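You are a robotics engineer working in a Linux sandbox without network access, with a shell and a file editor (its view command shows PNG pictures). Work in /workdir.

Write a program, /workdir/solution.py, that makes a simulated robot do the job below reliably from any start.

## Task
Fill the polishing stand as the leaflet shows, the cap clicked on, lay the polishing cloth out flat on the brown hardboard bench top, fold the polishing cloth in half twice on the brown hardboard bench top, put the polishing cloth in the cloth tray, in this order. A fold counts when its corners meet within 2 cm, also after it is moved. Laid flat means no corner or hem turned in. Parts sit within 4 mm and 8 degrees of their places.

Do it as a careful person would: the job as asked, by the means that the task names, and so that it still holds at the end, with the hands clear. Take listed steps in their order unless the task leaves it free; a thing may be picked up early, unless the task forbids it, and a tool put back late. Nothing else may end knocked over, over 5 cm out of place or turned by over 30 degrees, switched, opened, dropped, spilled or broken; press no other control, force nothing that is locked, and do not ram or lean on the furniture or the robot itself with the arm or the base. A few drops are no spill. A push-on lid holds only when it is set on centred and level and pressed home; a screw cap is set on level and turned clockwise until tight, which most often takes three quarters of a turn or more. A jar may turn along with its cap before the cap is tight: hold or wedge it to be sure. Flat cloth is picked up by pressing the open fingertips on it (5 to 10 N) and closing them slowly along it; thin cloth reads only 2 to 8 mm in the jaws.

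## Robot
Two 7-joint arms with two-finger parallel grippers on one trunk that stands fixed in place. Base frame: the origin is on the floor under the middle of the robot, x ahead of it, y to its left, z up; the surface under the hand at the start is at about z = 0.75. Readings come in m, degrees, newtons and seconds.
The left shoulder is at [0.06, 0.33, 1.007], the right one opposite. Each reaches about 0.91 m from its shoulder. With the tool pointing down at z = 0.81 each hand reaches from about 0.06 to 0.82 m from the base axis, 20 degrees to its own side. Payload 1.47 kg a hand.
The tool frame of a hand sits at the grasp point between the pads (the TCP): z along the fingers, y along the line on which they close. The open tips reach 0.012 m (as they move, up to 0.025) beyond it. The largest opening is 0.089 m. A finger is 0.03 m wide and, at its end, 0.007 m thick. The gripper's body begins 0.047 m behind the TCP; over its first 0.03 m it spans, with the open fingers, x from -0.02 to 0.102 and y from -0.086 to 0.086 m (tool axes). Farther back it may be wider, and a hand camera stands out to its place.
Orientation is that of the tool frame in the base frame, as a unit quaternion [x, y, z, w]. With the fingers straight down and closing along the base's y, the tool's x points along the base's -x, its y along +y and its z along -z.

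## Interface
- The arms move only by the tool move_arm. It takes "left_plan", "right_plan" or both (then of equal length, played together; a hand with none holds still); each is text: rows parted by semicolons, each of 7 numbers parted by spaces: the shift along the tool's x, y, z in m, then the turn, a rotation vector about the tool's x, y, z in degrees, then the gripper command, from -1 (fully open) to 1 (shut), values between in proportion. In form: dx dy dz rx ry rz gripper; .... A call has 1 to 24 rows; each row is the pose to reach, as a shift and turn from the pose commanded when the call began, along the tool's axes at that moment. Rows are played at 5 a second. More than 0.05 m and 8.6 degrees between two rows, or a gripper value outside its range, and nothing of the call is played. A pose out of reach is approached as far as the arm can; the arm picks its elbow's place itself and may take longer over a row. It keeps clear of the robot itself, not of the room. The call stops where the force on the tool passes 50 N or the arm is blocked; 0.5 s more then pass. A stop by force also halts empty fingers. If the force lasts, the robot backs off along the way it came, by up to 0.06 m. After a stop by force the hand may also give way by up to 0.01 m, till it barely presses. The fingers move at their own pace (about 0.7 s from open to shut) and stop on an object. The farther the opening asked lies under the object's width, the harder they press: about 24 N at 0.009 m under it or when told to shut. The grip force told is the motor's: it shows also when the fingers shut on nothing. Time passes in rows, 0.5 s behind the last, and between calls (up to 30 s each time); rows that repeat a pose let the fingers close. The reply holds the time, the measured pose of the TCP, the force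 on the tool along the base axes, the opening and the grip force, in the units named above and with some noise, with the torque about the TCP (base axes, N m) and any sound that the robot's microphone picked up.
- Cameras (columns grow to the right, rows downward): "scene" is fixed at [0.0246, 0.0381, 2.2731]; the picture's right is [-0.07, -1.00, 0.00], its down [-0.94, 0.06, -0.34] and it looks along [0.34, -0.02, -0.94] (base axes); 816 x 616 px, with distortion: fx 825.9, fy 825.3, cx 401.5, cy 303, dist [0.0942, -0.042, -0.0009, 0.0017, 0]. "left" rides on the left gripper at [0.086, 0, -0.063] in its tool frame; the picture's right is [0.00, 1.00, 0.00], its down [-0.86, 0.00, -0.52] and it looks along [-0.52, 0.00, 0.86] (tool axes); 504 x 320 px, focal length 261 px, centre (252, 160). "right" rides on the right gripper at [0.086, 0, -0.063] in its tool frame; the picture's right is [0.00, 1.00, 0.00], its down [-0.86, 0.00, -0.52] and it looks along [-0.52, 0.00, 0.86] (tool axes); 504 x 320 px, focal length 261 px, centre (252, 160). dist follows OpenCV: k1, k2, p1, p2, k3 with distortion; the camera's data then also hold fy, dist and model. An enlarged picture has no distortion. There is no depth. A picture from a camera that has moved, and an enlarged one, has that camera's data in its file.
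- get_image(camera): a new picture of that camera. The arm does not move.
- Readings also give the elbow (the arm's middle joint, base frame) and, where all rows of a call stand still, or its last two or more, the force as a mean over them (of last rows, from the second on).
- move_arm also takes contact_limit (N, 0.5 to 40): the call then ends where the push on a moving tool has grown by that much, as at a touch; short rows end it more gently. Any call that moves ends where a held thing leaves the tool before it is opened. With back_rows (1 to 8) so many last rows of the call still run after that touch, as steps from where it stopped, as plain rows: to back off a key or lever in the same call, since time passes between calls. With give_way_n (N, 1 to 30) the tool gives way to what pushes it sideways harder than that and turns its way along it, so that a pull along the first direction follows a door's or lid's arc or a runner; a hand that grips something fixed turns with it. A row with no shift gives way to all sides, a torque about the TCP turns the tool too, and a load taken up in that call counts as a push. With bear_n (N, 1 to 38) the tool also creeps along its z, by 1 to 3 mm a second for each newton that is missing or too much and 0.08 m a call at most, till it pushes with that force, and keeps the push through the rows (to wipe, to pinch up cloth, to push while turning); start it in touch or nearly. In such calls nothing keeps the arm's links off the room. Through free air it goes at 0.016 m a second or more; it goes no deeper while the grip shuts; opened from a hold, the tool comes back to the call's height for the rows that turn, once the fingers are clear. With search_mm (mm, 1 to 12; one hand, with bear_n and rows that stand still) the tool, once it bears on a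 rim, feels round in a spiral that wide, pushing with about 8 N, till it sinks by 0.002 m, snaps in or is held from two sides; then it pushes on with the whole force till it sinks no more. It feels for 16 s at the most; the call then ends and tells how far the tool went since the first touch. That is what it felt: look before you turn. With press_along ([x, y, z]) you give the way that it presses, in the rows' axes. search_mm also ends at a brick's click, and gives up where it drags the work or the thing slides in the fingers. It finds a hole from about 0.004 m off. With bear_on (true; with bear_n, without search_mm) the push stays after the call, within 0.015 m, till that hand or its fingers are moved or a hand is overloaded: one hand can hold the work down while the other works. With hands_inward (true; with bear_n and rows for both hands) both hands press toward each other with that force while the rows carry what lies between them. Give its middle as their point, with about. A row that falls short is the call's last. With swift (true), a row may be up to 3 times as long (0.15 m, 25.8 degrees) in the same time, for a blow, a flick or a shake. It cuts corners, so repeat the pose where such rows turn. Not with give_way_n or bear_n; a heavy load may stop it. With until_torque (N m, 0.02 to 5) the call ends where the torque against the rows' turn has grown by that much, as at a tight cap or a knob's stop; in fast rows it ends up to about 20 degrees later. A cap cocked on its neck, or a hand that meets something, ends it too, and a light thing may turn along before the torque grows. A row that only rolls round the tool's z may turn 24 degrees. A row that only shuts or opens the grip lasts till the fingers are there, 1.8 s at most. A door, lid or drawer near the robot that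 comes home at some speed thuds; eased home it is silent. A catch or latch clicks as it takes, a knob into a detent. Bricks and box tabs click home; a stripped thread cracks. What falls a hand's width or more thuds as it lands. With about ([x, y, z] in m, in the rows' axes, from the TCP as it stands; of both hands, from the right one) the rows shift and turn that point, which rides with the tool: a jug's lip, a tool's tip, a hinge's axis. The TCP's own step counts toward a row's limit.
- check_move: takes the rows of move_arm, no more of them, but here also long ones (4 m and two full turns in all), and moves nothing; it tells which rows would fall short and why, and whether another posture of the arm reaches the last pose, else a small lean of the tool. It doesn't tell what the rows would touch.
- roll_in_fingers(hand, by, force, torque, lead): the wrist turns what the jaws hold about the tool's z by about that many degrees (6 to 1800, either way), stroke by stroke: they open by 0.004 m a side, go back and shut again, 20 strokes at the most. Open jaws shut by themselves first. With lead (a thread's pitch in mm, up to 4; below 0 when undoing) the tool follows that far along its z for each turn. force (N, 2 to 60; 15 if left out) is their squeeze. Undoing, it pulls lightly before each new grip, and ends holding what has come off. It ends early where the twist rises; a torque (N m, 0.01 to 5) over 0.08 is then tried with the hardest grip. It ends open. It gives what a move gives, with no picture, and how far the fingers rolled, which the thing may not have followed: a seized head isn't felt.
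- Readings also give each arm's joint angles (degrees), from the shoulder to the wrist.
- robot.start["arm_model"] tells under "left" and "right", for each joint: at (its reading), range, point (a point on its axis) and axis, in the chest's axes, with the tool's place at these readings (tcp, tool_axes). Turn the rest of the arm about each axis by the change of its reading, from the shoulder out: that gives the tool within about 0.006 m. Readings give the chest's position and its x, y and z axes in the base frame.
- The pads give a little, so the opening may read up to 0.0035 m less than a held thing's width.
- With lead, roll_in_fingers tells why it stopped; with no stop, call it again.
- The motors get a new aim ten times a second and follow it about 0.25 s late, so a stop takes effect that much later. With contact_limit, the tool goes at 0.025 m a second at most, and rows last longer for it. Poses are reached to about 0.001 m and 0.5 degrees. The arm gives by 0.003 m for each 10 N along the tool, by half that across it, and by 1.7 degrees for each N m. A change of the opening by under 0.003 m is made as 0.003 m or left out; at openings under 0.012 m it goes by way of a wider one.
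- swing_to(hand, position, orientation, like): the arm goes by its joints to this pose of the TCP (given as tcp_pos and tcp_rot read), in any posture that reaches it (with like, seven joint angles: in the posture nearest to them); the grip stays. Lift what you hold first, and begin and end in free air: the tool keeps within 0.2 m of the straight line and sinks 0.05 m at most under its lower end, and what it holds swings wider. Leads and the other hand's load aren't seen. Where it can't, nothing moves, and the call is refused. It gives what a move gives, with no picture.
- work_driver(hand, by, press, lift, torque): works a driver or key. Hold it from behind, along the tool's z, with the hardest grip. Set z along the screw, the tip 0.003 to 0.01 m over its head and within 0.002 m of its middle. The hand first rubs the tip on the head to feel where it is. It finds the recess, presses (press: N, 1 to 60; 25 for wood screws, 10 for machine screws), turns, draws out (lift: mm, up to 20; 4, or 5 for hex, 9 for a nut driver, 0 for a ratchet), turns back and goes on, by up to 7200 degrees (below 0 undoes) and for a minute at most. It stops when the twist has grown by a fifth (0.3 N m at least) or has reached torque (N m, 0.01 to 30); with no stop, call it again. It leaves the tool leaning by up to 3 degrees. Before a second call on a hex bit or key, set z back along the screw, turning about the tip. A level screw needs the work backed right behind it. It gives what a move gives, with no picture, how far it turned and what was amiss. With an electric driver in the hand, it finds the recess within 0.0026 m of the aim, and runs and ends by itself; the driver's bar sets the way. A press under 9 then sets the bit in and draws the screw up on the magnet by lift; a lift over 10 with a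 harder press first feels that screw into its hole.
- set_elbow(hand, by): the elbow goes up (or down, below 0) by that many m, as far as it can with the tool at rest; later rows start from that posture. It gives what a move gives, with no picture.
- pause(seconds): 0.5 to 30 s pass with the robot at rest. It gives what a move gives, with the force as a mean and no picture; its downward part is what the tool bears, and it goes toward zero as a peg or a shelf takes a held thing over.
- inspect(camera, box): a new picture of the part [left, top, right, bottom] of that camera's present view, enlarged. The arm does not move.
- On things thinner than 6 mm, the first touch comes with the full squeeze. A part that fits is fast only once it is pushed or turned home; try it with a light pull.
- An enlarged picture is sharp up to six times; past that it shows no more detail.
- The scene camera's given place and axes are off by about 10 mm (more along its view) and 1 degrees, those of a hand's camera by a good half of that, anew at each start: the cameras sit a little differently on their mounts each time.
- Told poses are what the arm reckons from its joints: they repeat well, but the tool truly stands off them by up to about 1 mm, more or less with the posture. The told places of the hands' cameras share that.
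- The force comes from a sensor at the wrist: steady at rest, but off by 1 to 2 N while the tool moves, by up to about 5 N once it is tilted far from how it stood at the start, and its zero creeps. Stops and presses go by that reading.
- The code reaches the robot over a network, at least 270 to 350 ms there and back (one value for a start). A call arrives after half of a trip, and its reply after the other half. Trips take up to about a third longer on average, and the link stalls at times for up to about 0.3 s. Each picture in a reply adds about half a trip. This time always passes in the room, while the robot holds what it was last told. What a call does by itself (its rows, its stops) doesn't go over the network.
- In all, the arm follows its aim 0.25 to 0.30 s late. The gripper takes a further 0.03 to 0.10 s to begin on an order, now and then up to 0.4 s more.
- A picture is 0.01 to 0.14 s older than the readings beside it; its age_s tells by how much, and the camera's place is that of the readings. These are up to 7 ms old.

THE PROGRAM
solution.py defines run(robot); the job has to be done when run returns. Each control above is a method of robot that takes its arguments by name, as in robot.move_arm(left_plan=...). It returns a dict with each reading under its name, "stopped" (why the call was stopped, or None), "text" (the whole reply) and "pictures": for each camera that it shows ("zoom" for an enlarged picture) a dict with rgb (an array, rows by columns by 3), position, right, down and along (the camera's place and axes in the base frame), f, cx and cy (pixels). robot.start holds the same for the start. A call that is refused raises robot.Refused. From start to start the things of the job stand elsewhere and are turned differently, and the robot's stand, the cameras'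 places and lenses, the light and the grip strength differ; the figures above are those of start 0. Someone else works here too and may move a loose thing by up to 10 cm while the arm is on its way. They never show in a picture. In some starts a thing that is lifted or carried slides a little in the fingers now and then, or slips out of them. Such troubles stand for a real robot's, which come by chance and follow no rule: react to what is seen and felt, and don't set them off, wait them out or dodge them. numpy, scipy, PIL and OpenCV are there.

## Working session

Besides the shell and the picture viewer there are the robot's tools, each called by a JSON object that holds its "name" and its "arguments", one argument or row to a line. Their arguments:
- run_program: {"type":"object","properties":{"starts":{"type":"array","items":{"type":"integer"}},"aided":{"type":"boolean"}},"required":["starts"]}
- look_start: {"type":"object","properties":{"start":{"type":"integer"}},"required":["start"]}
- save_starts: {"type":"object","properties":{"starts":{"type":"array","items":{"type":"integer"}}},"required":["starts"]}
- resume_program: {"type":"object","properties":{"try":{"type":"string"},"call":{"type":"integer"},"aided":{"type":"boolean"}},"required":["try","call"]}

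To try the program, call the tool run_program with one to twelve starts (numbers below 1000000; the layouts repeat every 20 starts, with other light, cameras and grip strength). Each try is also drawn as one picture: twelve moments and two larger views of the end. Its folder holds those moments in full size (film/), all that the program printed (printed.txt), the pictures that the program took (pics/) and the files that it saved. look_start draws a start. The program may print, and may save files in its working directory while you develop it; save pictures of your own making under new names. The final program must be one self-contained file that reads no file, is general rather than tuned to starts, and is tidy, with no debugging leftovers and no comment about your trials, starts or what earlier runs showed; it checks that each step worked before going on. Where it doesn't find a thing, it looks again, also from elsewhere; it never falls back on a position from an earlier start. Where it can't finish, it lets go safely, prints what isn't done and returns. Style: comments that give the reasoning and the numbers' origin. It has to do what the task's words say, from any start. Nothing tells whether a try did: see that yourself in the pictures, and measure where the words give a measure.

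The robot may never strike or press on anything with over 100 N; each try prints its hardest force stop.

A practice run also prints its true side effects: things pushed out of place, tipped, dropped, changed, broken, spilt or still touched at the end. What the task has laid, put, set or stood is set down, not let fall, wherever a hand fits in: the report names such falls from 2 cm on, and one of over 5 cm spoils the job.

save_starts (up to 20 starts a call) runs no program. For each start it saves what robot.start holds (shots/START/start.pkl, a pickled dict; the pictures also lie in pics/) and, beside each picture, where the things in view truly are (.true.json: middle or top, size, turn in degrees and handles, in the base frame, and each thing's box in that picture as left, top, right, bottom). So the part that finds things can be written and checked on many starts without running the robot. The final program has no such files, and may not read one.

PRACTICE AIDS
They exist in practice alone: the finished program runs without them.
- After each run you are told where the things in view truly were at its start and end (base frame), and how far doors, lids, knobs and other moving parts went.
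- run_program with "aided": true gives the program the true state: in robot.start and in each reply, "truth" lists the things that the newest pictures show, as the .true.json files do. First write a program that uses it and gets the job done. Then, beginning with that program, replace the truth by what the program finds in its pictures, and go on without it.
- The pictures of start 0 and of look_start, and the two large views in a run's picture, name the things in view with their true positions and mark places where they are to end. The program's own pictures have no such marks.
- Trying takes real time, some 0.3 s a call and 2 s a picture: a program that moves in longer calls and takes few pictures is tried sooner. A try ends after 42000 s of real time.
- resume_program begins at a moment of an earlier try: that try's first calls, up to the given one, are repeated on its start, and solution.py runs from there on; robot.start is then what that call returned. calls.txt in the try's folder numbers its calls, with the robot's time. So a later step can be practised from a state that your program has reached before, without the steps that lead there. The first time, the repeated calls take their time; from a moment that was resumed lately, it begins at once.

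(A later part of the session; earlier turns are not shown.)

{"name": "run_program", "arguments": {
  "starts": [0,1,2,3,4,5,6,7,8,9,15,17],
  "aided": true
}}

```text
start 0: the program ran to its end; ended at 351 s after 178 calls; force stops 0; side effects: none; picture: runs/008_start0/film.png
truly, at the start (base frame, m): compound bar middle [0.443, 0.532, 0.78], turned 78.0 degrees; compound bar middle [0.61, 0.577, 0.78], turned 37.0 degrees; compound bar middle [0.295, 0.249, 0.78], turned -43.0 degrees; compound bar middle [0.41, 0.584, 0.78], turned -8.0 degrees; felt wheel middle [0.456, 0.146, 0.76], turned 99.0 degrees; felt wheel middle [0.425, 0.282, 0.76], turned 175.0 degrees; felt wheel middle [0.496, 0.576, 0.76], turned 18.0 degrees; felt wheel middle [0.351, 0.187, 0.76], turned -30.0 degrees; alloy polish middle [0.394, 0.403, 0.795], turned 81.0 degrees; polish cap middle [0.323, 0.332, 0.758], turned -37.0 degrees; polishing cloth middle [0.49, 0.036, 0.77], its own corners [[0.58, 0.094, 0.751], [0.581, -0.023, 0.751], [0.522, -0.059, 0.751], [0.341, 0.056, 0.751]], 32% lying open; brown hardboard bench top top [0.65, 0.01, 0.75], turned -90.0 degrees; polish tray top [0.58, -0.373, 0.754], turned -126.0 degrees; polishing stand middle [0.585, 0.345, 0.769], turned -90.0 degrees; cloth tray middle [0.58, -0.373, 0.765], turned -126.0 degrees
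truly, at the end (base frame, m): compound bar middle [0.616, 0.431, 0.788], turned -180.0 degrees; compound bar middle [0.616, 0.391, 0.788], turned 0.0 degrees; compound bar middle [0.616, 0.347, 0.788], turned 90.0 degrees; compound bar middle [0.616, 0.305, 0.788], turned -90.0 degrees; felt wheel middle [0.55, 0.314, 0.768], turned 42.0 degrees; felt wheel middle [0.55, 0.368, 0.768], turned 177.0 degrees; felt wheel middle [0.55, 0.422, 0.768], turned 8.0 degrees; felt wheel middle [0.55, 0.26, 0.768], turned 70.0 degrees; alloy polish middle [0.615, 0.256, 0.803], turned -2.0 degrees; polish cap middle [0.615, 0.256, 0.844], turned -40.0 degrees; polishing cloth middle [0.49, 0.036, 0.77], its own corners [[0.58, 0.094, 0.751], [0.581, -0.023, 0.751], [0.522, -0.059, 0.751], [0.341, 0.056, 0.751]], 32% lying open; brown hardboard bench top top [0.65, 0.01, 0.75], turned -90.0 degrees; polish tray top [0.58, -0.373, 0.754], turned -126.0 degrees; polishing stand middle [0.584, 0.342, 0.769], turned -90.0 degrees; leaflet middle [0.884, 0.214, 0.883], turned -83.0 degrees; cloth tray middle [0.58, -0.373, 0.765], turned -126.0 degrees

start 1: the program ran to its end; ended at 343 s after 180 calls; force stops 0; side effects: none; picture: runs/008_start1/film.png
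truly, at the start (base frame, m): compound bar middle [0.376, 0.166, 0.78], turned -146.0 degrees; compound bar middle [0.352, 0.261, 0.78], turned -15.0 degrees; compound bar middle [0.415, 0.364, 0.78], turned 7.0 degrees; compound bar middle [0.334, 0.339, 0.78], turned -82.0 degrees; felt wheel middle [0.334, 0.4, 0.76], turned 29.0 degrees; felt wheel middle [0.576, 0.568, 0.76], turned -122.0 degrees; felt wheel middle [0.481, 0.323, 0.76], turned -30.0 degrees; felt wheel middle [0.473, 0.439, 0.76], turned 69.0 degrees; alloy polish middle [0.477, 0.153, 0.795], turned 115.0 degrees; polish cap middle [0.325, 0.131, 0.758], turned 166.0 degrees; polishing cloth middle [0.536, 0.006, 0.769], its own corners [[0.611, 0.093, 0.751], [0.608, -0.05, 0.751], [0.563, -0.114, 0.751], [0.379, 0.035, 0.751]], 36% lying open; brown hardboard bench top top [0.65, 0.01, 0.75], turned -90.0 degrees; polish tray top [0.428, -0.293, 0.754], turned -99.0 degrees; polishing stand middle [0.585, 0.345, 0.769], turned -90.0 degrees; cloth tray middle [0.428, -0.293, 0.765], turned -99.0 degrees; leaflet middle [0.845, 0.301, 0.883], turned -96.0 degrees
truly, at the end (base frame, m): compound bar middle [0.613, 0.435, 0.788], turned 1.0 degrees; compound bar middle [0.614, 0.395, 0.788], turned 91.0 degrees; compound bar middle [0.615, 0.351, 0.788], turned 91.0 degrees; compound bar middle [0.616, 0.309, 0.788], turned -179.0 degrees; felt wheel middle [0.55, 0.263, 0.768], turned -82.0 degrees; felt wheel middle [0.548, 0.426, 0.768], turned -117.0 degrees; felt wheel middle [0.548, 0.372, 0.768], turned -28.0 degrees; felt wheel middle [0.549, 0.317, 0.768], turned 47.0 degrees; alloy polish middle [0.616, 0.26, 0.803], turned 61.0 degrees; polish cap middle [0.549, 0.114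, 0.762], turned 89.0 degrees; polishing cloth middle [0.536, 0.006, 0.769], its own corners [[0.611, 0.094, 0.751], [0.608, -0.05, 0.751], [0.563, -0.114, 0.751], [0.379, 0.035, 0.751]], 36% lying open; brown hardboard bench top top [0.65, 0.01, 0.75], turned -90.0 degrees; polish tray top [0.428, -0.293, 0.754], turned -99.0 degrees; polishing stand middle [0.583, 0.346, 0.769], turned -89.0 degrees; leaflet middle [0.845, 0.301, 0.883], turned -96.0 degrees; cloth tray middle [0.428, -0.293, 0.765], turned -99.0 degrees

start 2: the program ran to its end; ended at 260 s after 131 calls; force stops 0; side effects: none; picture: runs/008_start2/film.png
truly, at the start (base frame, m): compound bar middle [0.384, 0.306, 0.78], turned 156.0 degrees; compound bar middle [0.293, 0.133, 0.78], turned -13.0 degrees; compound bar middle [0.417, 0.435, 0.78], turned -173.0 degrees; compound bar middle [0.439, 0.339, 0.78], turned 47.0 degrees; felt wheel middle [0.284, 0.351, 0.76], turned 2.0 degrees; felt wheel middle [0.262, 0.441, 0.76], turned 70.0 degrees; felt wheel middle [0.357, 0.238, 0.76], turned 174.0 degrees; felt wheel middle [0.421, 0.231, 0.76], turned 72.0 degrees; alloy polish middle [0.274, 0.597, 0.795], turned 76.0 degrees; polish cap middle [0.362, 0.391, 0.758], turned -22.0 degrees; polishing cloth middle [0.411, 0.026, 0.769], its own corners [[0.511, 0.065, 0.751], [0.498, -0.041, 0.751], [0.397, -0.094, 0.751], [0.267, 0.09, 0.751]], 34% lying open; brown hardboard bench top top [0.6, 0.06, 0.75], turned -90.0 degrees; polish tray top [0.493, -0.309, 0.754], turned -114.0 degrees; cloth tray middle [0.493, -0.309, 0.765], turned -114.0 degrees; polishing stand middle [0.535, 0.395, 0.769], turned -90.0 degrees; leaflet middle [0.741, 0.331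, 0.883], turned -96.0 degrees
truly, at the end (base frame, m): compound bar middle [0.567, 0.481, 0.788], turned -90.0 degrees; compound bar middle [0.567, 0.441, 0.788], turned 180.0 degrees; compound bar middle [0.566, 0.397, 0.788], turned -90.0 degrees; compound bar middle [0.566, 0.357, 0.788], turned 180.0 degrees; felt wheel middle [0.284, 0.351, 0.76], turned 2.0 degrees; felt wheel middle [0.262, 0.441, 0.76], turned 70.0 degrees; felt wheel middle [0.5, 0.419, 0.768], turned 179.0 degrees; felt wheel middle [0.501, 0.474, 0.768], turned 102.0 degrees; alloy polish middle [0.274, 0.597, 0.795], turned 76.0 degrees; polish cap middle [0.362, 0.391, 0.758], turned -22.0 degrees; polishing cloth middle [0.411, 0.026, 0.769], its own corners [[0.511, 0.065, 0.751], [0.498, -0.041, 0.751], [0.397, -0.094, 0.751], [0.267, 0.09, 0.751]], 34% lying open; polish tray top [0.493, -0.309, 0.754], turned -114.0 degrees; polishing stand middle [0.535, 0.392, 0.769], turned -90.0 degrees; leaflet middle [0.741, 0.331, 0.883], turned -96.0 degrees; cloth tray middle [0.493, -0.309, 0.765], turned -114.0 degrees

start 3: the program ran to its end; ended at 493 s after 245 calls; force stops 0; side effects: none; picture: runs/008_start3/film.png
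truly, at the start (base frame, m): compound bar middle [0.377, 0.318, 0.78], turned 40.0 degrees; compound bar middle [0.371, 0.194, 0.78], turned -43.0 degrees; compound bar middle [0.505, 0.621, 0.78], turned 14.0 degrees; compound bar middle [0.426, 0.42, 0.78], turned 31.0 degrees; felt wheel middle [0.303, 0.637, 0.76], turned 72.0 degrees; felt wheel middle [0.313, 0.381, 0.76], turned 169.0 degrees; felt wheel middle [0.434, 0.57, 0.76], turned 46.0 degrees; felt wheel middle [0.439, 0.23, 0.76], turned 81.0 degrees; alloy polish middle [0.341, 0.562, 0.795], turned -25.0 degrees; polish cap middle [0.402, 0.478, 0.758], turned -77.0 degrees; polishing cloth middle [0.417, 0.137, 0.771], its own corners [[0.5, 0.193, 0.751], [0.469, 0.068, 0.751], [0.414, 0.043, 0.751], [0.296, 0.131, 0.764]], 25% lying open; brown hardboard bench top top [0.6, 0.11, 0.75], turned -90.0 degrees; polish tray top [0.542, -0.213, 0.754], turned -96.0 degrees; polishing stand middle [0.535, 0.445, 0.769], turned -90.0 degrees; cloth tray middle [0.542, -0.213, 0.765], turned -96.0 degrees; leaflet middle [0.741, 0.493, 0.883], turned -94.0 degrees
truly, at the end (base frame, m): compound bar middle [0.566, 0.534, 0.788], turned 90.0 degrees; compound bar middle [0.566, 0.492, 0.788], turned 91.0 degrees; compound bar middle [0.566, 0.451, 0.788], turned 90.0 degrees; compound bar middle [0.567, 0.409, 0.788], turned 90.0 degrees; felt wheel middle [0.5, 0.418, 0.768], turned 44.0 degrees; felt wheel middle [0.501, 0.472, 0.768], turned 166.0 degrees; felt wheel middle [0.499, 0.526, 0.768], turned 68.0 degrees; alloy polish middle [0.565, 0.359, 0.803], turned 17.0 degrees; polish cap middle [0.528, 0.411, 0.77], turned 72.0 degrees; polishing cloth middle [0.433, 0.172, 0.769],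 its own corners [[0.508, 0.186, 0.751], [0.471, 0.069, 0.751], [0.395, 0.074, 0.751], [0.383, 0.27, 0.751]], 33% lying open; brown hardboard bench top top [0.6, 0.11, 0.75], turned -90.0 degrees; polish tray top [0.542, -0.213, 0.754], turned -96.0 degrees; polishing stand middle [0.534, 0.444, 0.769], turned -90.0 degrees; leaflet middle [0.741, 0.493, 0.883], turned -94.0 degrees; cloth tray middle [0.542, -0.213, 0.765], turned -96.0 degrees

start 4: the program ran to its end; ended at 415 s after 198 calls; force stops 0; side effects: none; picture: runs/008_start4/film.png
truly, at the start (base frame, m): compound bar middle [0.535, 0.431, 0.78], turned 11.0 degrees; compound bar middle [0.511, 0.178, 0.78], turned 107.0 degrees; compound bar middle [0.482, 0.462, 0.78], turned 161.0 degrees; compound bar middle [0.547, 0.593, 0.78], turned 132.0 degrees; felt wheel middle [0.382, 0.402, 0.76], turned -179.0 degrees; felt wheel middle [0.622, 0.232, 0.76], turned 112.0 degrees; felt wheel middle [0.452, 0.255, 0.76], turned -80.0 degrees; felt wheel middle [0.378, 0.173, 0.76], turned 38.0 degrees; alloy polish middle [0.353, 0.624, 0.795], turned -27.0 degrees; polish cap middle [0.43, 0.508, 0.758], turned 141.0 degrees; polishing cloth middle [0.555, 0.031, 0.765], its own corners [[0.668, 0.053, 0.751], [0.664, -0.047, 0.751], [0.544, -0.092, 0.756], [0.413, 0.08, 0.751]], 38% lying open; brown hardboard bench top top [0.7, 0.06, 0.75], turned -90.0 degrees; polish tray top [0.619, -0.285, 0.754], turned -111.0 degrees; cloth tray middle [0.619, -0.285, 0.765], turned -111.0 degrees
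truly, at the end (base frame, m): compound bar middle [0.666, 0.486, 0.788], turned 90.0 degrees; compound bar middle [0.666, 0.445, 0.788], turned -180.0 degrees; compound bar middle [0.666, 0.402, 0.788], turned -90.0 degrees; compound bar middle [0.666, 0.361, 0.788], turned -180.0 degrees; felt wheel middle [0.599, 0.369, 0.768], turned 34.0 degrees; felt wheel middle [0.6, 0.316, 0.768], turned 78.0 degrees; felt wheel middle [0.6, 0.477, 0.768], turned -59.0 degrees; felt wheel middle [0.599, 0.423, 0.768], turned 36.0 degrees; alloy polish middle [0.664, 0.311, 0.803], turned -155.0 degrees; polish cap middle [0.43, 0.508, 0.758], turned 141.0 degrees; polishing cloth middle [0.555, 0.031, 0.765], its own corners [[0.668, 0.053, 0.751], [0.664, -0.047, 0.751], [0.544, -0.092, 0.756], [0.413, 0.08, 0.751]], 38% lying open; brown hardboard bench top top [0.7, 0.06, 0.75], turned -90.0 degrees; polish tray top [0.619, -0.285, 0.754], turned -111.0 degrees; cloth tray middle [0.619, -0.285, 0.765], turned -111.0 degrees

start 5: the program ran to its end; ended at 373 s after 180 calls; force stops 0; side effects: none; picture: runs/008_start5/film.png
truly, at the start (base frame, m): compound bar middle [0.476, 0.136, 0.78], turned -154.0 degrees; compound bar middle [0.464, 0.548, 0.78], turned 51.0 degrees; compound bar middle [0.582, 0.198, 0.78], turned 176.0 degrees; compound bar middle [0.34, 0.375, 0.78], turned 147.0 degrees; felt wheel middle [0.39, 0.219, 0.76], turned 108.0 degrees; felt wheel middle [0.314, 0.454, 0.76], turned 84.0 degrees; felt wheel middle [0.457, 0.311, 0.76], turned 75.0 degrees; felt wheel middle [0.385, 0.154, 0.76], turned -176.0 degrees; alloy polish middle [0.416, 0.419, 0.795], turned 104.0 degrees; polish cap middle [0.488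, 0.396, 0.758], turned 169.0 degrees; polishing cloth middle [0.559, -0.01, 0.77], its own corners [[0.633, 0.065, 0.751], [0.632, -0.064, 0.751], [0.575, -0.136, 0.769], [0.405, 0.049, 0.751]], 38% lying open; polish tray top [0.486, -0.284, 0.754], turned -73.0 degrees; polishing stand middle [0.585, 0.345, 0.769], turned -90.0 degrees; cloth tray middle [0.486, -0.284, 0.765], turned -73.0 degrees
truly, at the end (base frame, m): compound bar middle [0.622, 0.436, 0.788], turned 0.0 degrees; compound bar middle [0.621, 0.394, 0.788], turned 90.0 degrees; compound bar middle [0.62, 0.352, 0.788], turned -91.0 degrees; compound bar middle [0.62, 0.31, 0.788], turned 89.0 degrees; felt wheel middle [0.554, 0.374, 0.768], turned 116.0 degrees; felt wheel middle [0.553, 0.266, 0.768], turned 96.0 degrees; felt wheel middle [0.553, 0.32, 0.768], turned 126.0 degrees; felt wheel middle [0.556, 0.428, 0.768], turned 155.0 degrees; alloy polish middle [0.617, 0.26, 0.803], turned 25.0 degrees; polish cap middle [0.698, 0.167, 0.762], turned -3.0 degrees; polishing cloth middle [0.559, -0.01, 0.77], its own corners [[0.633, 0.065, 0.751], [0.632, -0.064, 0.751], [0.575, -0.136, 0.769], [0.405, 0.049, 0.751]], 38% lying open; polish tray top [0.486, -0.284, 0.754], turned -73.0 degrees; polishing stand middle [0.588, 0.347, 0.769], turned -91.0 degrees; leaflet middle [0.806, 0.186, 0.883], turned -94.0 degrees; cloth tray middle [0.486, -0.284, 0.765], turned -73.0 degrees

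start 6: the program ran to its end; ended at 335 s after 173 calls; force stops 0; side effects: none; picture: runs/008_start6/film.png
truly, at the start (base frame, m): compound bar middle [0.348, 0.623, 0.78], turned -122.0 degrees; compound bar middle [0.427, 0.589, 0.78], turned 112.0 degrees; compound bar middle [0.408, 0.483, 0.78], turned 10.0 degrees; compound bar middle [0.413, 0.437, 0.78], turned 6.0 degrees; felt wheel middle [0.525, 0.611, 0.76], turned -13.0 degrees; felt wheel middle [0.499, 0.686, 0.76], turned 5.0 degrees; felt wheel middle [0.485, 0.492, 0.76], turned -177.0 degrees; felt wheel middle [0.451, 0.374, 0.76], turned -154.0 degrees; alloy polish middle [0.36, 0.356, 0.795], turned 46.0 degrees; polish cap middle [0.656, 0.755, 0.758], turned 175.0 degrees; polishing cloth middle [0.516, 0.191, 0.768], its own corners [[0.612, 0.216, 0.756], [0.615, 0.12, 0.751], [0.533, 0.084, 0.751], [0.367, 0.232, 0.751]], 34% lying open; brown hardboard bench top top [0.7, 0.21, 0.75], turned -90.0 degrees; polish tray top [0.621, -0.076, 0.754], turned -86.0 degrees; cloth tray middle [0.621, -0.076, 0.765], turned -86.0 degrees; polishing stand middle [0.635, 0.545, 0.769], turned -90.0 degrees
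truly, at the end (base frame, m): compound bar middle [0.668, 0.635, 0.788], turned -90.0 degrees; compound bar middle [0.667, 0.593, 0.788], turned -179.0 degrees; compound bar middle [0.668, 0.55, 0.788], turned 0.0 degrees; compound bar middle [0.668, 0.509, 0.788], turned 90.0 degrees; felt wheel middle [0.601, 0.626, 0.768], turned -26.0 degrees; felt wheel middle [0.601, 0.518, 0.768], turned -32.0 degrees; felt wheel middle [0.601, 0.464, 0.768], turned -99.0 degrees; felt wheel middle [0.602, 0.571, 0.768], turned -147.0 degrees; alloy polish middle [0.665, 0.459, 0.803], turned 112.0 degrees; polish cap middle [0.656, 0.755, 0.758], turned 175.0 degrees; polishing cloth middle [0.516, 0.191, 0.768], its own corners [[0.612, 0.216, 0.756], [0.615, 0.12, 0.751], [0.533, 0.084, 0.751], [0.367, 0.232, 0.751]], 34% lying open; brown hardboard bench top top [0.7, 0.21, 0.75], turned -90.0 degrees; polishing stand middle [0.635, 0.544, 0.769], turned -90.0 degrees; leaflet middle [0.859, 0.389, 0.883], turned -101.0 degrees

start 7: the program ran to its end; ended at 371 s after 197 calls; force stops 1, the hardest at 56 N; side effects: none; picture: runs/008_start7/film.png
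truly, at the start (base frame, m): compound bar middle [0.485, 0.385, 0.78], turned -56.0 degrees; compound bar middle [0.446, 0.717, 0.78], turned -19.0 degrees; compound bar middle [0.314, 0.28, 0.78], turned 150.0 degrees; compound bar middle [0.436, 0.546, 0.78], turned -9.0 degrees; felt wheel middle [0.314, 0.473, 0.76], turned 2.0 degrees; felt wheel middle [0.307, 0.703, 0.76], turned -1.0 degrees; felt wheel middle [0.537, 0.319, 0.76], turned -156.0 degrees; alloy polish middle [0.368, 0.538, 0.795], turned -138.0 degrees; polish cap middle [0.404, 0.625, 0.758], turned 141.0 degrees; polishing cloth middle [0.467, 0.185, 0.768], its own corners [[0.57, 0.223, 0.757], [0.56, 0.111, 0.751], [0.467, 0.08, 0.751], [0.322, 0.223, 0.751]], 32% lying open; brown hardboard bench top top [0.6, 0.21, 0.75], turned -90.0 degrees; polish tray top [0.414, -0.181, 0.754], turned -70.0 degrees; polishing stand middle [0.535, 0.545, 0.769], turned -90.0 degrees; leaflet middle [0.735, 0.508, 0.883], turned -89.0 degrees; cloth tray middle [0.414, -0.181, 0.765], turned -70.0 degrees
truly, at the end (base frame, m): compound bar middle [0.566, 0.631, 0.788], turned 0.0 degrees; compound bar middle [0.566, 0.589, 0.788], turned -1.0 degrees; compound bar middle [0.565, 0.548, 0.788], turned -90.0 degrees; compound bar middle [0.566, 0.506, 0.788], turned 90.0 degrees; felt wheel middle [0.499, 0.461, 0.768], turned 173.0 degrees; felt wheel middle [0.5, 0.624, 0.768], turned -82.0 degrees; felt wheel middle [0.501, 0.569, 0.768], turned -69.0 degrees; felt wheel middle [0.5, 0.516, 0.768], turned 150.0 degrees; alloy polish middle [0.565, 0.456, 0.803], turned -102.0 degrees; polish cap middle [0.565, 0.456, 0.844], turned 105.0 degrees; polishing cloth middle [0.467, 0.185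, 0.768], its own corners [[0.57, 0.223, 0.757], [0.56, 0.111, 0.751], [0.467, 0.08, 0.751], [0.322, 0.223, 0.751]], 32% lying open; brown hardboard bench top top [0.6, 0.21, 0.75], turned -90.0 degrees; polish tray top [0.414, -0.181, 0.754], turned -70.0 degrees; polishing stand middle [0.534, 0.542, 0.769], turned -90.0 degrees; leaflet middle [0.735, 0.508, 0.883], turned -89.0 degrees; cloth tray middle [0.414, -0.181, 0.765], turned -70.0 degrees

start 8: the program ran to its end; ended at 395 s after 184 calls; force stops 0; side effects: none; picture: runs/008_start8/film.png
truly, at the start (base frame, m): compound bar middle [0.407, 0.577, 0.78], turned -81.0 degrees; compound bar middle [0.487, 0.552, 0.78], turned 59.0 degrees; compound bar middle [0.435, 0.62, 0.78], turned 92.0 degrees; compound bar middle [0.397, 0.401, 0.78], turned -20.0 degrees; felt wheel middle [0.393, 0.299, 0.76], turned -91.0 degrees; felt wheel middle [0.611, 0.309, 0.76], turned 108.0 degrees; felt wheel middle [0.53, 0.635, 0.76], turned -146.0 degrees; felt wheel middle [0.496, 0.415, 0.76], turned 5.0 degrees; alloy polish middle [0.521, 0.774, 0.795], turned 166.0 degrees; polish cap middle [0.497, 0.486, 0.758], turned -84.0 degrees; polishing cloth middle [0.531, 0.24, 0.773], its own corners [[0.626, 0.276, 0.751], [0.586, 0.175, 0.751], [0.517, 0.133, 0.751], [0.406, 0.276, 0.751]], 29% lying open; brown hardboard bench top top [0.7, 0.21, 0.75], turned -90.0 degrees; polish tray top [0.46, -0.071, 0.754], turned -92.0 degrees; cloth tray middle [0.46, -0.071, 0.765], turned -92.0 degrees; polishing stand middle [0.635, 0.545, 0.769], turned -90.0 degrees
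truly, at the end (base frame, m): compound bar middle [0.665, 0.632, 0.788], turned -89.0 degrees; compound bar middle [0.665, 0.591, 0.788], turned 91.0 degrees; compound bar middle [0.665, 0.547, 0.788], turned -179.0 degrees; compound bar middle [0.666, 0.506, 0.788], turned 91.0 degrees; felt wheel middle [0.6, 0.514, 0.768], turned -73.0 degrees; felt wheel middle [0.6, 0.459, 0.768], turned 97.0 degrees; felt wheel middle [0.598, 0.568, 0.768], turned 140.0 degrees; felt wheel middle [0.599, 0.622, 0.768], turned 27.0 degrees; alloy polish middle [0.665, 0.456, 0.803], turned -149.0 degrees; polish cap middle [0.665, 0.456, 0.846], turned -85.0 degrees; polishing cloth middle [0.531, 0.243, 0.772], its own corners [[0.631, 0.282, 0.751], [0.587, 0.176, 0.751], [0.513, 0.134, 0.751], [0.406, 0.277, 0.751]], 29% lying open; brown hardboard bench top top [0.7, 0.21, 0.75], turned -90.0 degrees; polish tray top [0.46, -0.071, 0.754], turned -92.0 degrees; polishing stand middle [0.633, 0.541, 0.769], turned -89.0 degrees; leaflet middle [0.903, 0.524, 0.883], turned -89.0 degrees

start 9: the program ran to its end; ended at 362 s after 179 calls; force stops 0; side effects: none; picture: runs/008_start9/film.png
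truly, at the start (base frame, m): compound bar middle [0.46, 0.356, 0.78], turned -104.0 degrees; compound bar middle [0.46, 0.477, 0.78], turned -99.0 degrees; compound bar middle [0.506, 0.641, 0.78], turned -2.0 degrees; compound bar middle [0.496, 0.572, 0.78], turned -88.0 degrees; felt wheel middle [0.31, 0.32, 0.76], turned 52.0 degrees; felt wheel middle [0.36, 0.219, 0.76], turned 109.0 degrees; felt wheel middle [0.413, 0.553, 0.76], turned 13.0 degrees; felt wheel middle [0.418, 0.653, 0.76], turned 35.0 degrees; alloy polish middle [0.36, 0.406, 0.795], turned -174.0 degrees; polish cap middle [0.621, 0.308, 0.758], turned -57.0 degrees; polishing cloth middle [0.459, 0.151, 0.768], its own corners [[0.523, 0.228, 0.751], [0.534, 0.099, 0.751], [0.503, 0.04, 0.756], [0.3, 0.167, 0.751]], 38% lying open; brown hardboard bench top top [0.65, 0.16, 0.75], turned -90.0 degrees; polish tray top [0.474, -0.081, 0.754], turned -88.0 degrees; polishing stand middle [0.585, 0.495, 0.769], turned -90.0 degrees; cloth tray middle [0.474, -0.081, 0.765], turned -88.0 degrees; leaflet middle [0.824, 0.452, 0.883], turned -100.0 degrees
truly, at the end (base frame, m): compound bar middle [0.622, 0.581, 0.788], turned -1.0 degrees; compound bar middle [0.62, 0.539, 0.788], turned -2.0 degrees; compound bar middle [0.619, 0.496, 0.788], turned 88.0 degrees; compound bar middle [0.618, 0.455, 0.788], turned -2.0 degrees; felt wheel middle [0.555, 0.52, 0.768], turned 58.0 degrees; felt wheel middle [0.552, 0.466, 0.768], turned 28.0 degrees; felt wheel middle [0.55, 0.412, 0.768], turned 74.0 degrees; felt wheel middle [0.555, 0.574, 0.768], turned 16.0 degrees; alloy polish middle [0.616, 0.405, 0.803], turned -111.0 degrees; polish cap middle [0.616, 0.405, 0.844], turned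 87.0 degrees; polishing cloth middle [0.459, 0.151, 0.768], its own corners [[0.523, 0.228, 0.751], [0.534, 0.099, 0.751], [0.503, 0.04, 0.756], [0.3, 0.167, 0.751]], 38% lying open; brown hardboard bench top top [0.65, 0.16, 0.75], turned -90.0 degrees; polish tray top [0.474, -0.081, 0.754], turned -88.0 degrees; polishing stand middle [0.588, 0.492, 0.769], turned -92.0 degrees; leaflet middle [0.824, 0.452, 0.883], turned -100.0 degrees

start 15: the program ran to its end; ended at 378 s after 180 calls; force stops 0; side effects: none; picture: runs/008_start15/film.png
truly, at the start (base frame, m): compound bar middle [0.279, 0.45, 0.78], turned -176.0 degrees; compound bar middle [0.435, 0.383, 0.78], turned 17.0 degrees; compound bar middle [0.313, 0.347, 0.78], turned -71.0 degrees; compound bar middle [0.426, 0.254, 0.78], turned -132.0 degrees; felt wheel middle [0.504, 0.512, 0.76], turned 179.0 degrees; felt wheel middle [0.558, 0.113, 0.76], turned -154.0 degrees; felt wheel middle [0.317, 0.272, 0.76], turned -82.0 degrees; felt wheel middle [0.37, 0.379, 0.76], turned -164.0 degrees; alloy polish middle [0.31, 0.12, 0.795], turned 35.0 degrees; polish cap middle [0.44, 0.565, 0.758], turned -136.0 degrees; polishing cloth middle [0.486, -0.035, 0.77], its own corners [[0.562, 0.034, 0.751], [0.602, -0.061, 0.751], [0.501, -0.171, 0.771], [0.363, 0.015, 0.751]], 36% lying open; brown hardboard bench top top [0.6, 0.01, 0.75], turned -90.0 degrees; polish tray top [0.538, -0.281, 0.754], turned -70.0 degrees; polishing stand middle [0.535, 0.345, 0.769], turned -90.0 degrees; leaflet middle [0.763, 0.248, 0.883], turned -88.0 degrees; cloth tray middle [0.538, -0.281, 0.765], turned -70.0 degrees
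truly, at the end (base frame, m): compound bar middle [0.569, 0.435, 0.788], turned -91.0 degrees; compound bar middle [0.569, 0.394, 0.788], turned 89.0 degrees; compound bar middle [0.568, 0.351, 0.788], turned -1.0 degrees; compound bar middle [0.568, 0.309, 0.788], turned 179.0 degrees; felt wheel middle [0.503, 0.374, 0.768], turned 175.0 degrees; felt wheel middle [0.504, 0.428, 0.768], turned 110.0 degrees; felt wheel middle [0.502, 0.321, 0.768], turned 148.0 degrees; felt wheel middle [0.5, 0.266, 0.768], turned -83.0 degrees; alloy polish middle [0.565, 0.26, 0.803], turned -3.0 degrees; polish cap middle [0.534, 0.3, 0.77], turned 81.0 degrees; polishing cloth middle [0.486, -0.035, 0.77], its own corners [[0.562, 0.034, 0.751], [0.602, -0.061, 0.751], [0.501, -0.171, 0.771], [0.363, 0.015, 0.751]], 36% lying open; polish tray top [0.538, -0.281, 0.754], turned -70.0 degrees; polishing stand middle [0.536, 0.346, 0.769], turned -91.0 degrees; leaflet middle [0.763, 0.248, 0.883], turned -88.0 degrees; cloth tray middle [0.538, -0.281, 0.765], turned -70.0 degrees

start 17: the program ran to its end; ended at 554 s after 255 calls; force stops 0; side effects: none; picture: runs/008_start17/film.png
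truly, at the start (base frame, m): compound bar middle [0.586, 0.358, 0.78], turned -7.0 degrees; compound bar middle [0.41, 0.544, 0.78], turned 149.0 degrees; compound bar middle [0.568, 0.488, 0.78], turned 112.0 degrees; compound bar middle [0.531, 0.309, 0.78], turned -156.0 degrees; felt wheel middle [0.439, 0.435, 0.76], turned 137.0 degrees; felt wheel middle [0.614, 0.226, 0.76], turned -83.0 degrees; felt wheel middle [0.403, 0.179, 0.76], turned 118.0 degrees; felt wheel middle [0.518, 0.185, 0.76], turned 65.0 degrees; alloy polish middle [0.508, 0.408, 0.795], turned -85.0 degrees; polish cap middle [0.561, 0.595, 0.758], turned -78.0 degrees; polishing cloth middle [0.585, 0.097, 0.772], its own corners [[0.683, 0.113, 0.751], [0.63, 0.017, 0.751], [0.592, 0.004, 0.751], [0.459, 0.14, 0.751]], 28% lying open; brown hardboard bench top top [0.75, 0.06, 0.75], turned -90.0 degrees; polish tray top [0.706, -0.192, 0.754], turned -96.0 degrees; polishing stand middle [0.685, 0.395, 0.769], turned -90.0 degrees
truly, at the end (base frame, m): compound bar middle [0.717, 0.477, 0.788], turned 90.0 degrees; compound bar middle [0.718, 0.436, 0.788], turned -180.0 degrees; compound bar middle [0.717, 0.393, 0.788], turned -180.0 degrees; compound bar middle [0.636, 0.328, 0.77], turned -101.0 degrees; felt wheel middle [0.669, 0.374, 0.775], turned -61.0 degrees; felt wheel middle [0.651, 0.303, 0.79], turned 155.0 degrees; felt wheel middle [0.651, 0.414, 0.768], turned -156.0 degrees; felt wheel middle [0.651, 0.468, 0.768], turned 90.0 degrees; alloy polish middle [0.716, 0.301, 0.803], turned -23.0 degrees; polish cap middle [0.716, 0.301, 0.844], turned -134.0 degrees; polishing cloth middle [0.584, 0.098, 0.771], its own corners [[0.683, 0.113, 0.751], [0.63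, 0.017, 0.751], [0.592, 0.004, 0.751], [0.464, 0.145, 0.751]], 30% lying open; brown hardboard bench top top [0.75, 0.06, 0.75], turned -90.0 degrees; polishing stand middle [0.685, 0.387, 0.769], turned -90.0 degrees; leaflet middle [0.902, 0.264, 0.883], turned -100.0 degrees
```

```bash
cd /workdir && sed -n '1,45p' runs/008_start0/log.txt | cut -c1-170; echo ...; tail -42 runs/008_start0/log.txt | cut -c1-420
```

```text
calibrate [ 0.0005  0.0041 -0.0035 -0.0117 -0.0005 -0.0028] 0.7500273221719629 247
stand [0.5847 0.345  0.75  ] 0.10169551349643839 0.8633459973074853
calibrate [ 0.0003  0.004  -0.0037 -0.0119  0.0001 -0.0024] 0.7503553241080367 475
stand [0.5849 0.3449 0.7504] 0.06295991782858601 0.8115001622418844
  found felt wheel [0.4951 0.5764] 0.96
  found felt wheel [0.4241 0.2812] 0.95
  found green bar [0.2946 0.2484] 0.94
  found felt wheel [0.456  0.1453] 0.93
  found cap [0.3221 0.3312] 0.92
  found felt wheel [0.3503 0.1862] 0.90
  found white bar [0.609  0.5765] 0.89
  found blue bar [0.4091 0.5837] 0.85
  found bottle [0.393  0.4026] 0.85
  found brown bar [0.4419 0.5321] 0.83
== brown bar 0 44.1
  room 0.0131
  refit brown bar 0.82 [0.4418 0.5317 0.7504] [-0.0781 -0.4079  0.    ]
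  room 0.0126
  refit brown bar 0.75 [0.4419 0.5315 0.7504] [ 0.1454 -0.1966  0.    ]
  down None [ 0.3553  0.2571 -0.4562]
  held 0.0252 [ 0.5 -0.2  0.4]
  release (0.0052066861597592695, np.int64(90), np.float64(0.007967954452541219))
  carried None 0.0252 [0.6171 0.4343 0.8489]
  hold 0.84 [ 1.7642 -0.0708  0.1014] [0.     1.6116 0.    ]
  base 0.67 [ 0.2502 -1.8915  0.    ] 0.15037740169912117
  inserted stopped in row 11 (left hand): the force on the tool changed by as much as was asked; the commanded pose now lies on the row's line, as far along as the tool g
  refit brown bar 0.77 [0.6164 0.4347 0.763 ] [-0.4947  1.6018  4.6188]
== white bar 0 78.8
  room 0.0271
  refit white bar 1.00 [0.6095 0.5761 0.7504] [ 0.5335 -0.493   0.    ]
  room 0.0269
  refit white bar 0.96 [0.6096 0.5762 0.7504] [0.1177 0.1309 0.    ]
  down None [ 0.1739 -0.884   0.3438]
  held 0.0248 [0.  0.  0.6]
  release (0.005160595394948567, np.int64(0), np.float64(0.0087641328647702))
  carried None 0.0248 [0.6179 0.3909 0.8488]
  hold 0.89 [-0.0967  0.4085  0.6739] [-0.      0.0607 -0.    ]
  base 0.75 [-0.1332 -0.5406  0.    ] 0.17613608525388152
  inserted stopped in row 11 (left hand): the force on the tool changed by as much as was asked; the commanded pose now lies on the row's line, as far along as the tool g
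  refit white bar 0.82 [0.6166 0.3917 0.7591] [-0.2324  1.081   0.7911]
== green bar 0 103.8
  room 0.0452
  refit green bar 0.95 [0.2945 0.2481 0.7504] [-0.0779 -0.2371  0.    ]
  room 0.0455
  refit green bar 0.90 [0.2949 0.248  0.7504] [ 0.3849 -0.1112  0.    ]
...
  carried None 0.0384 [0.6143 0.2547 0.8522]
  hold 0.84 [0.1798 0.1405 1.0513] [ 0.     -0.1636  0.    ]
  base 0.84 [-0.8082  2.1165  0.    ] 0.13820680592622667
  inserted stopped in row 12 (left hand): the force on the tool changed by as much as was asked; the commanded pose now lies on the row's line, as far along as the tool got over -0.0016 [ 0.  -0.1  0.6] [ 0.2748 -0.2645 -1.5524]
  refit bottle 0.67 [0.6138 0.256  0.7581] [-0.1458 -2.3045 -0.2859]
== cap 0 302.1
  room 0.0300
  refit cap 1.00 [0.3225 0.3305 0.7504] [ 0.3348 -0.7223  0.    ]
  room 0.0300
  refit cap 0.94 [0.3229 0.3307 0.7504] [0.4027 0.1884 0.    ]
  down None [ 0.7187 -0.3587  0.4266]
  held 0.0236 [ 0.4  0.  -0.3]
  release (0.005965359364085909, np.int64(105), np.float64(0.02227444072686068))
  carried None 0.0236 [0.6135 0.2564 0.8931]
  hold 1.00 [ 1.6692  0.1591 -1.6034] [-0.     -3.4672 -0.    ]
  base 0.83 [-0.7486  0.2315  0.    ] -118.64816546962828
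  inserted stopped in row 5 (left hand): the force on the tool changed by as much as was asked; the commanded pose now lies on the row's line, as far along as the tool got over 0.0160 [ 0.  -0.4  0.7] [ 0.4071  0.2883 15.9984]
  refit cap 0.55 [0.6093 0.2552 0.8342] [-3.7781 -1.0138 -0.833 ]
  cap touch stopped in row 3 (left hand): the force on the tool changed by as much as was asked; the commanded pose now lies on the row's line, as far along as the tool got 0.11508603602696121 [ 0.8 -0.1  0.5]
  cap press 5 None 0.11478603602696114 [0.1 0.2 5.2] {} 0.0688, -0.3212, 1.275]
left joints allow a turn about the tool's z of: [170.0, -210.0]
chest position: [-0.0003, -0.0001, 1.007]
chest axes: [[1.0, 0.0, 0.0001], [0.0, 1.0, 0.0], [-0.0001, 0.0, 1.0]]
  cap press 15 None 0.11408603602696121 [ 0.9  0.  14.7] {}  -0.3212, 1.275]
left joints allow a turn about the tool's z of: [170.0, -210.0]
chest position: [-0.0005, -0.0002, 1.007]
chest axes: [[1.0, 0.0, 0.0003], [0.0, 1.0, 0.0001], [-0.0003, -0.0001, 1.0]]
  cap press 25 None 0.10348603602696116 [-1.2  3.2 25.4] {} 275]
left joints allow a turn about the tool's z of: [170.0, -210.0]
chest position: [-0.0007, -0.0002, 1.007]
chest axes: [[1.0, 0.0, 0.0005], [0.0, 1.0, 0.0001], [-0.0005, -0.0001, 1.0]]
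heard: snap
  cap press 37 None 0.10338603602696117 [-4.9  2.  36.4] {} 88, -0.3212, 1.275]
left joints allow a turn about the tool's z of: [170.0, -210.0]
chest position: [-0.0009, 0.0, 1.0069]
chest axes: [[1.0, 0.0, 0.0009], [0.0, 1.0, 0.0003], [-0.0009, -0.0003, 1.0]]
  cap press 5 None 0.10438603602696117 [1.4 0.9 5.6] {} .0688, -0.3212, 1.275]
left joints allow a turn about the tool's z of: [170.0, -210.0]
chest position: [-0.0002, -0.0001, 1.0071]
chest axes: [[1.0, 0.0, 0.0001], [0.0, 1.0, 0.0], [-0.0001, 0.0, 1.0]]
  refit cap 0.00 [0.6131 0.2555 0.8342] [ 3.8142  0.3032 -0.059 ]
end 350.8 19.874699974
```

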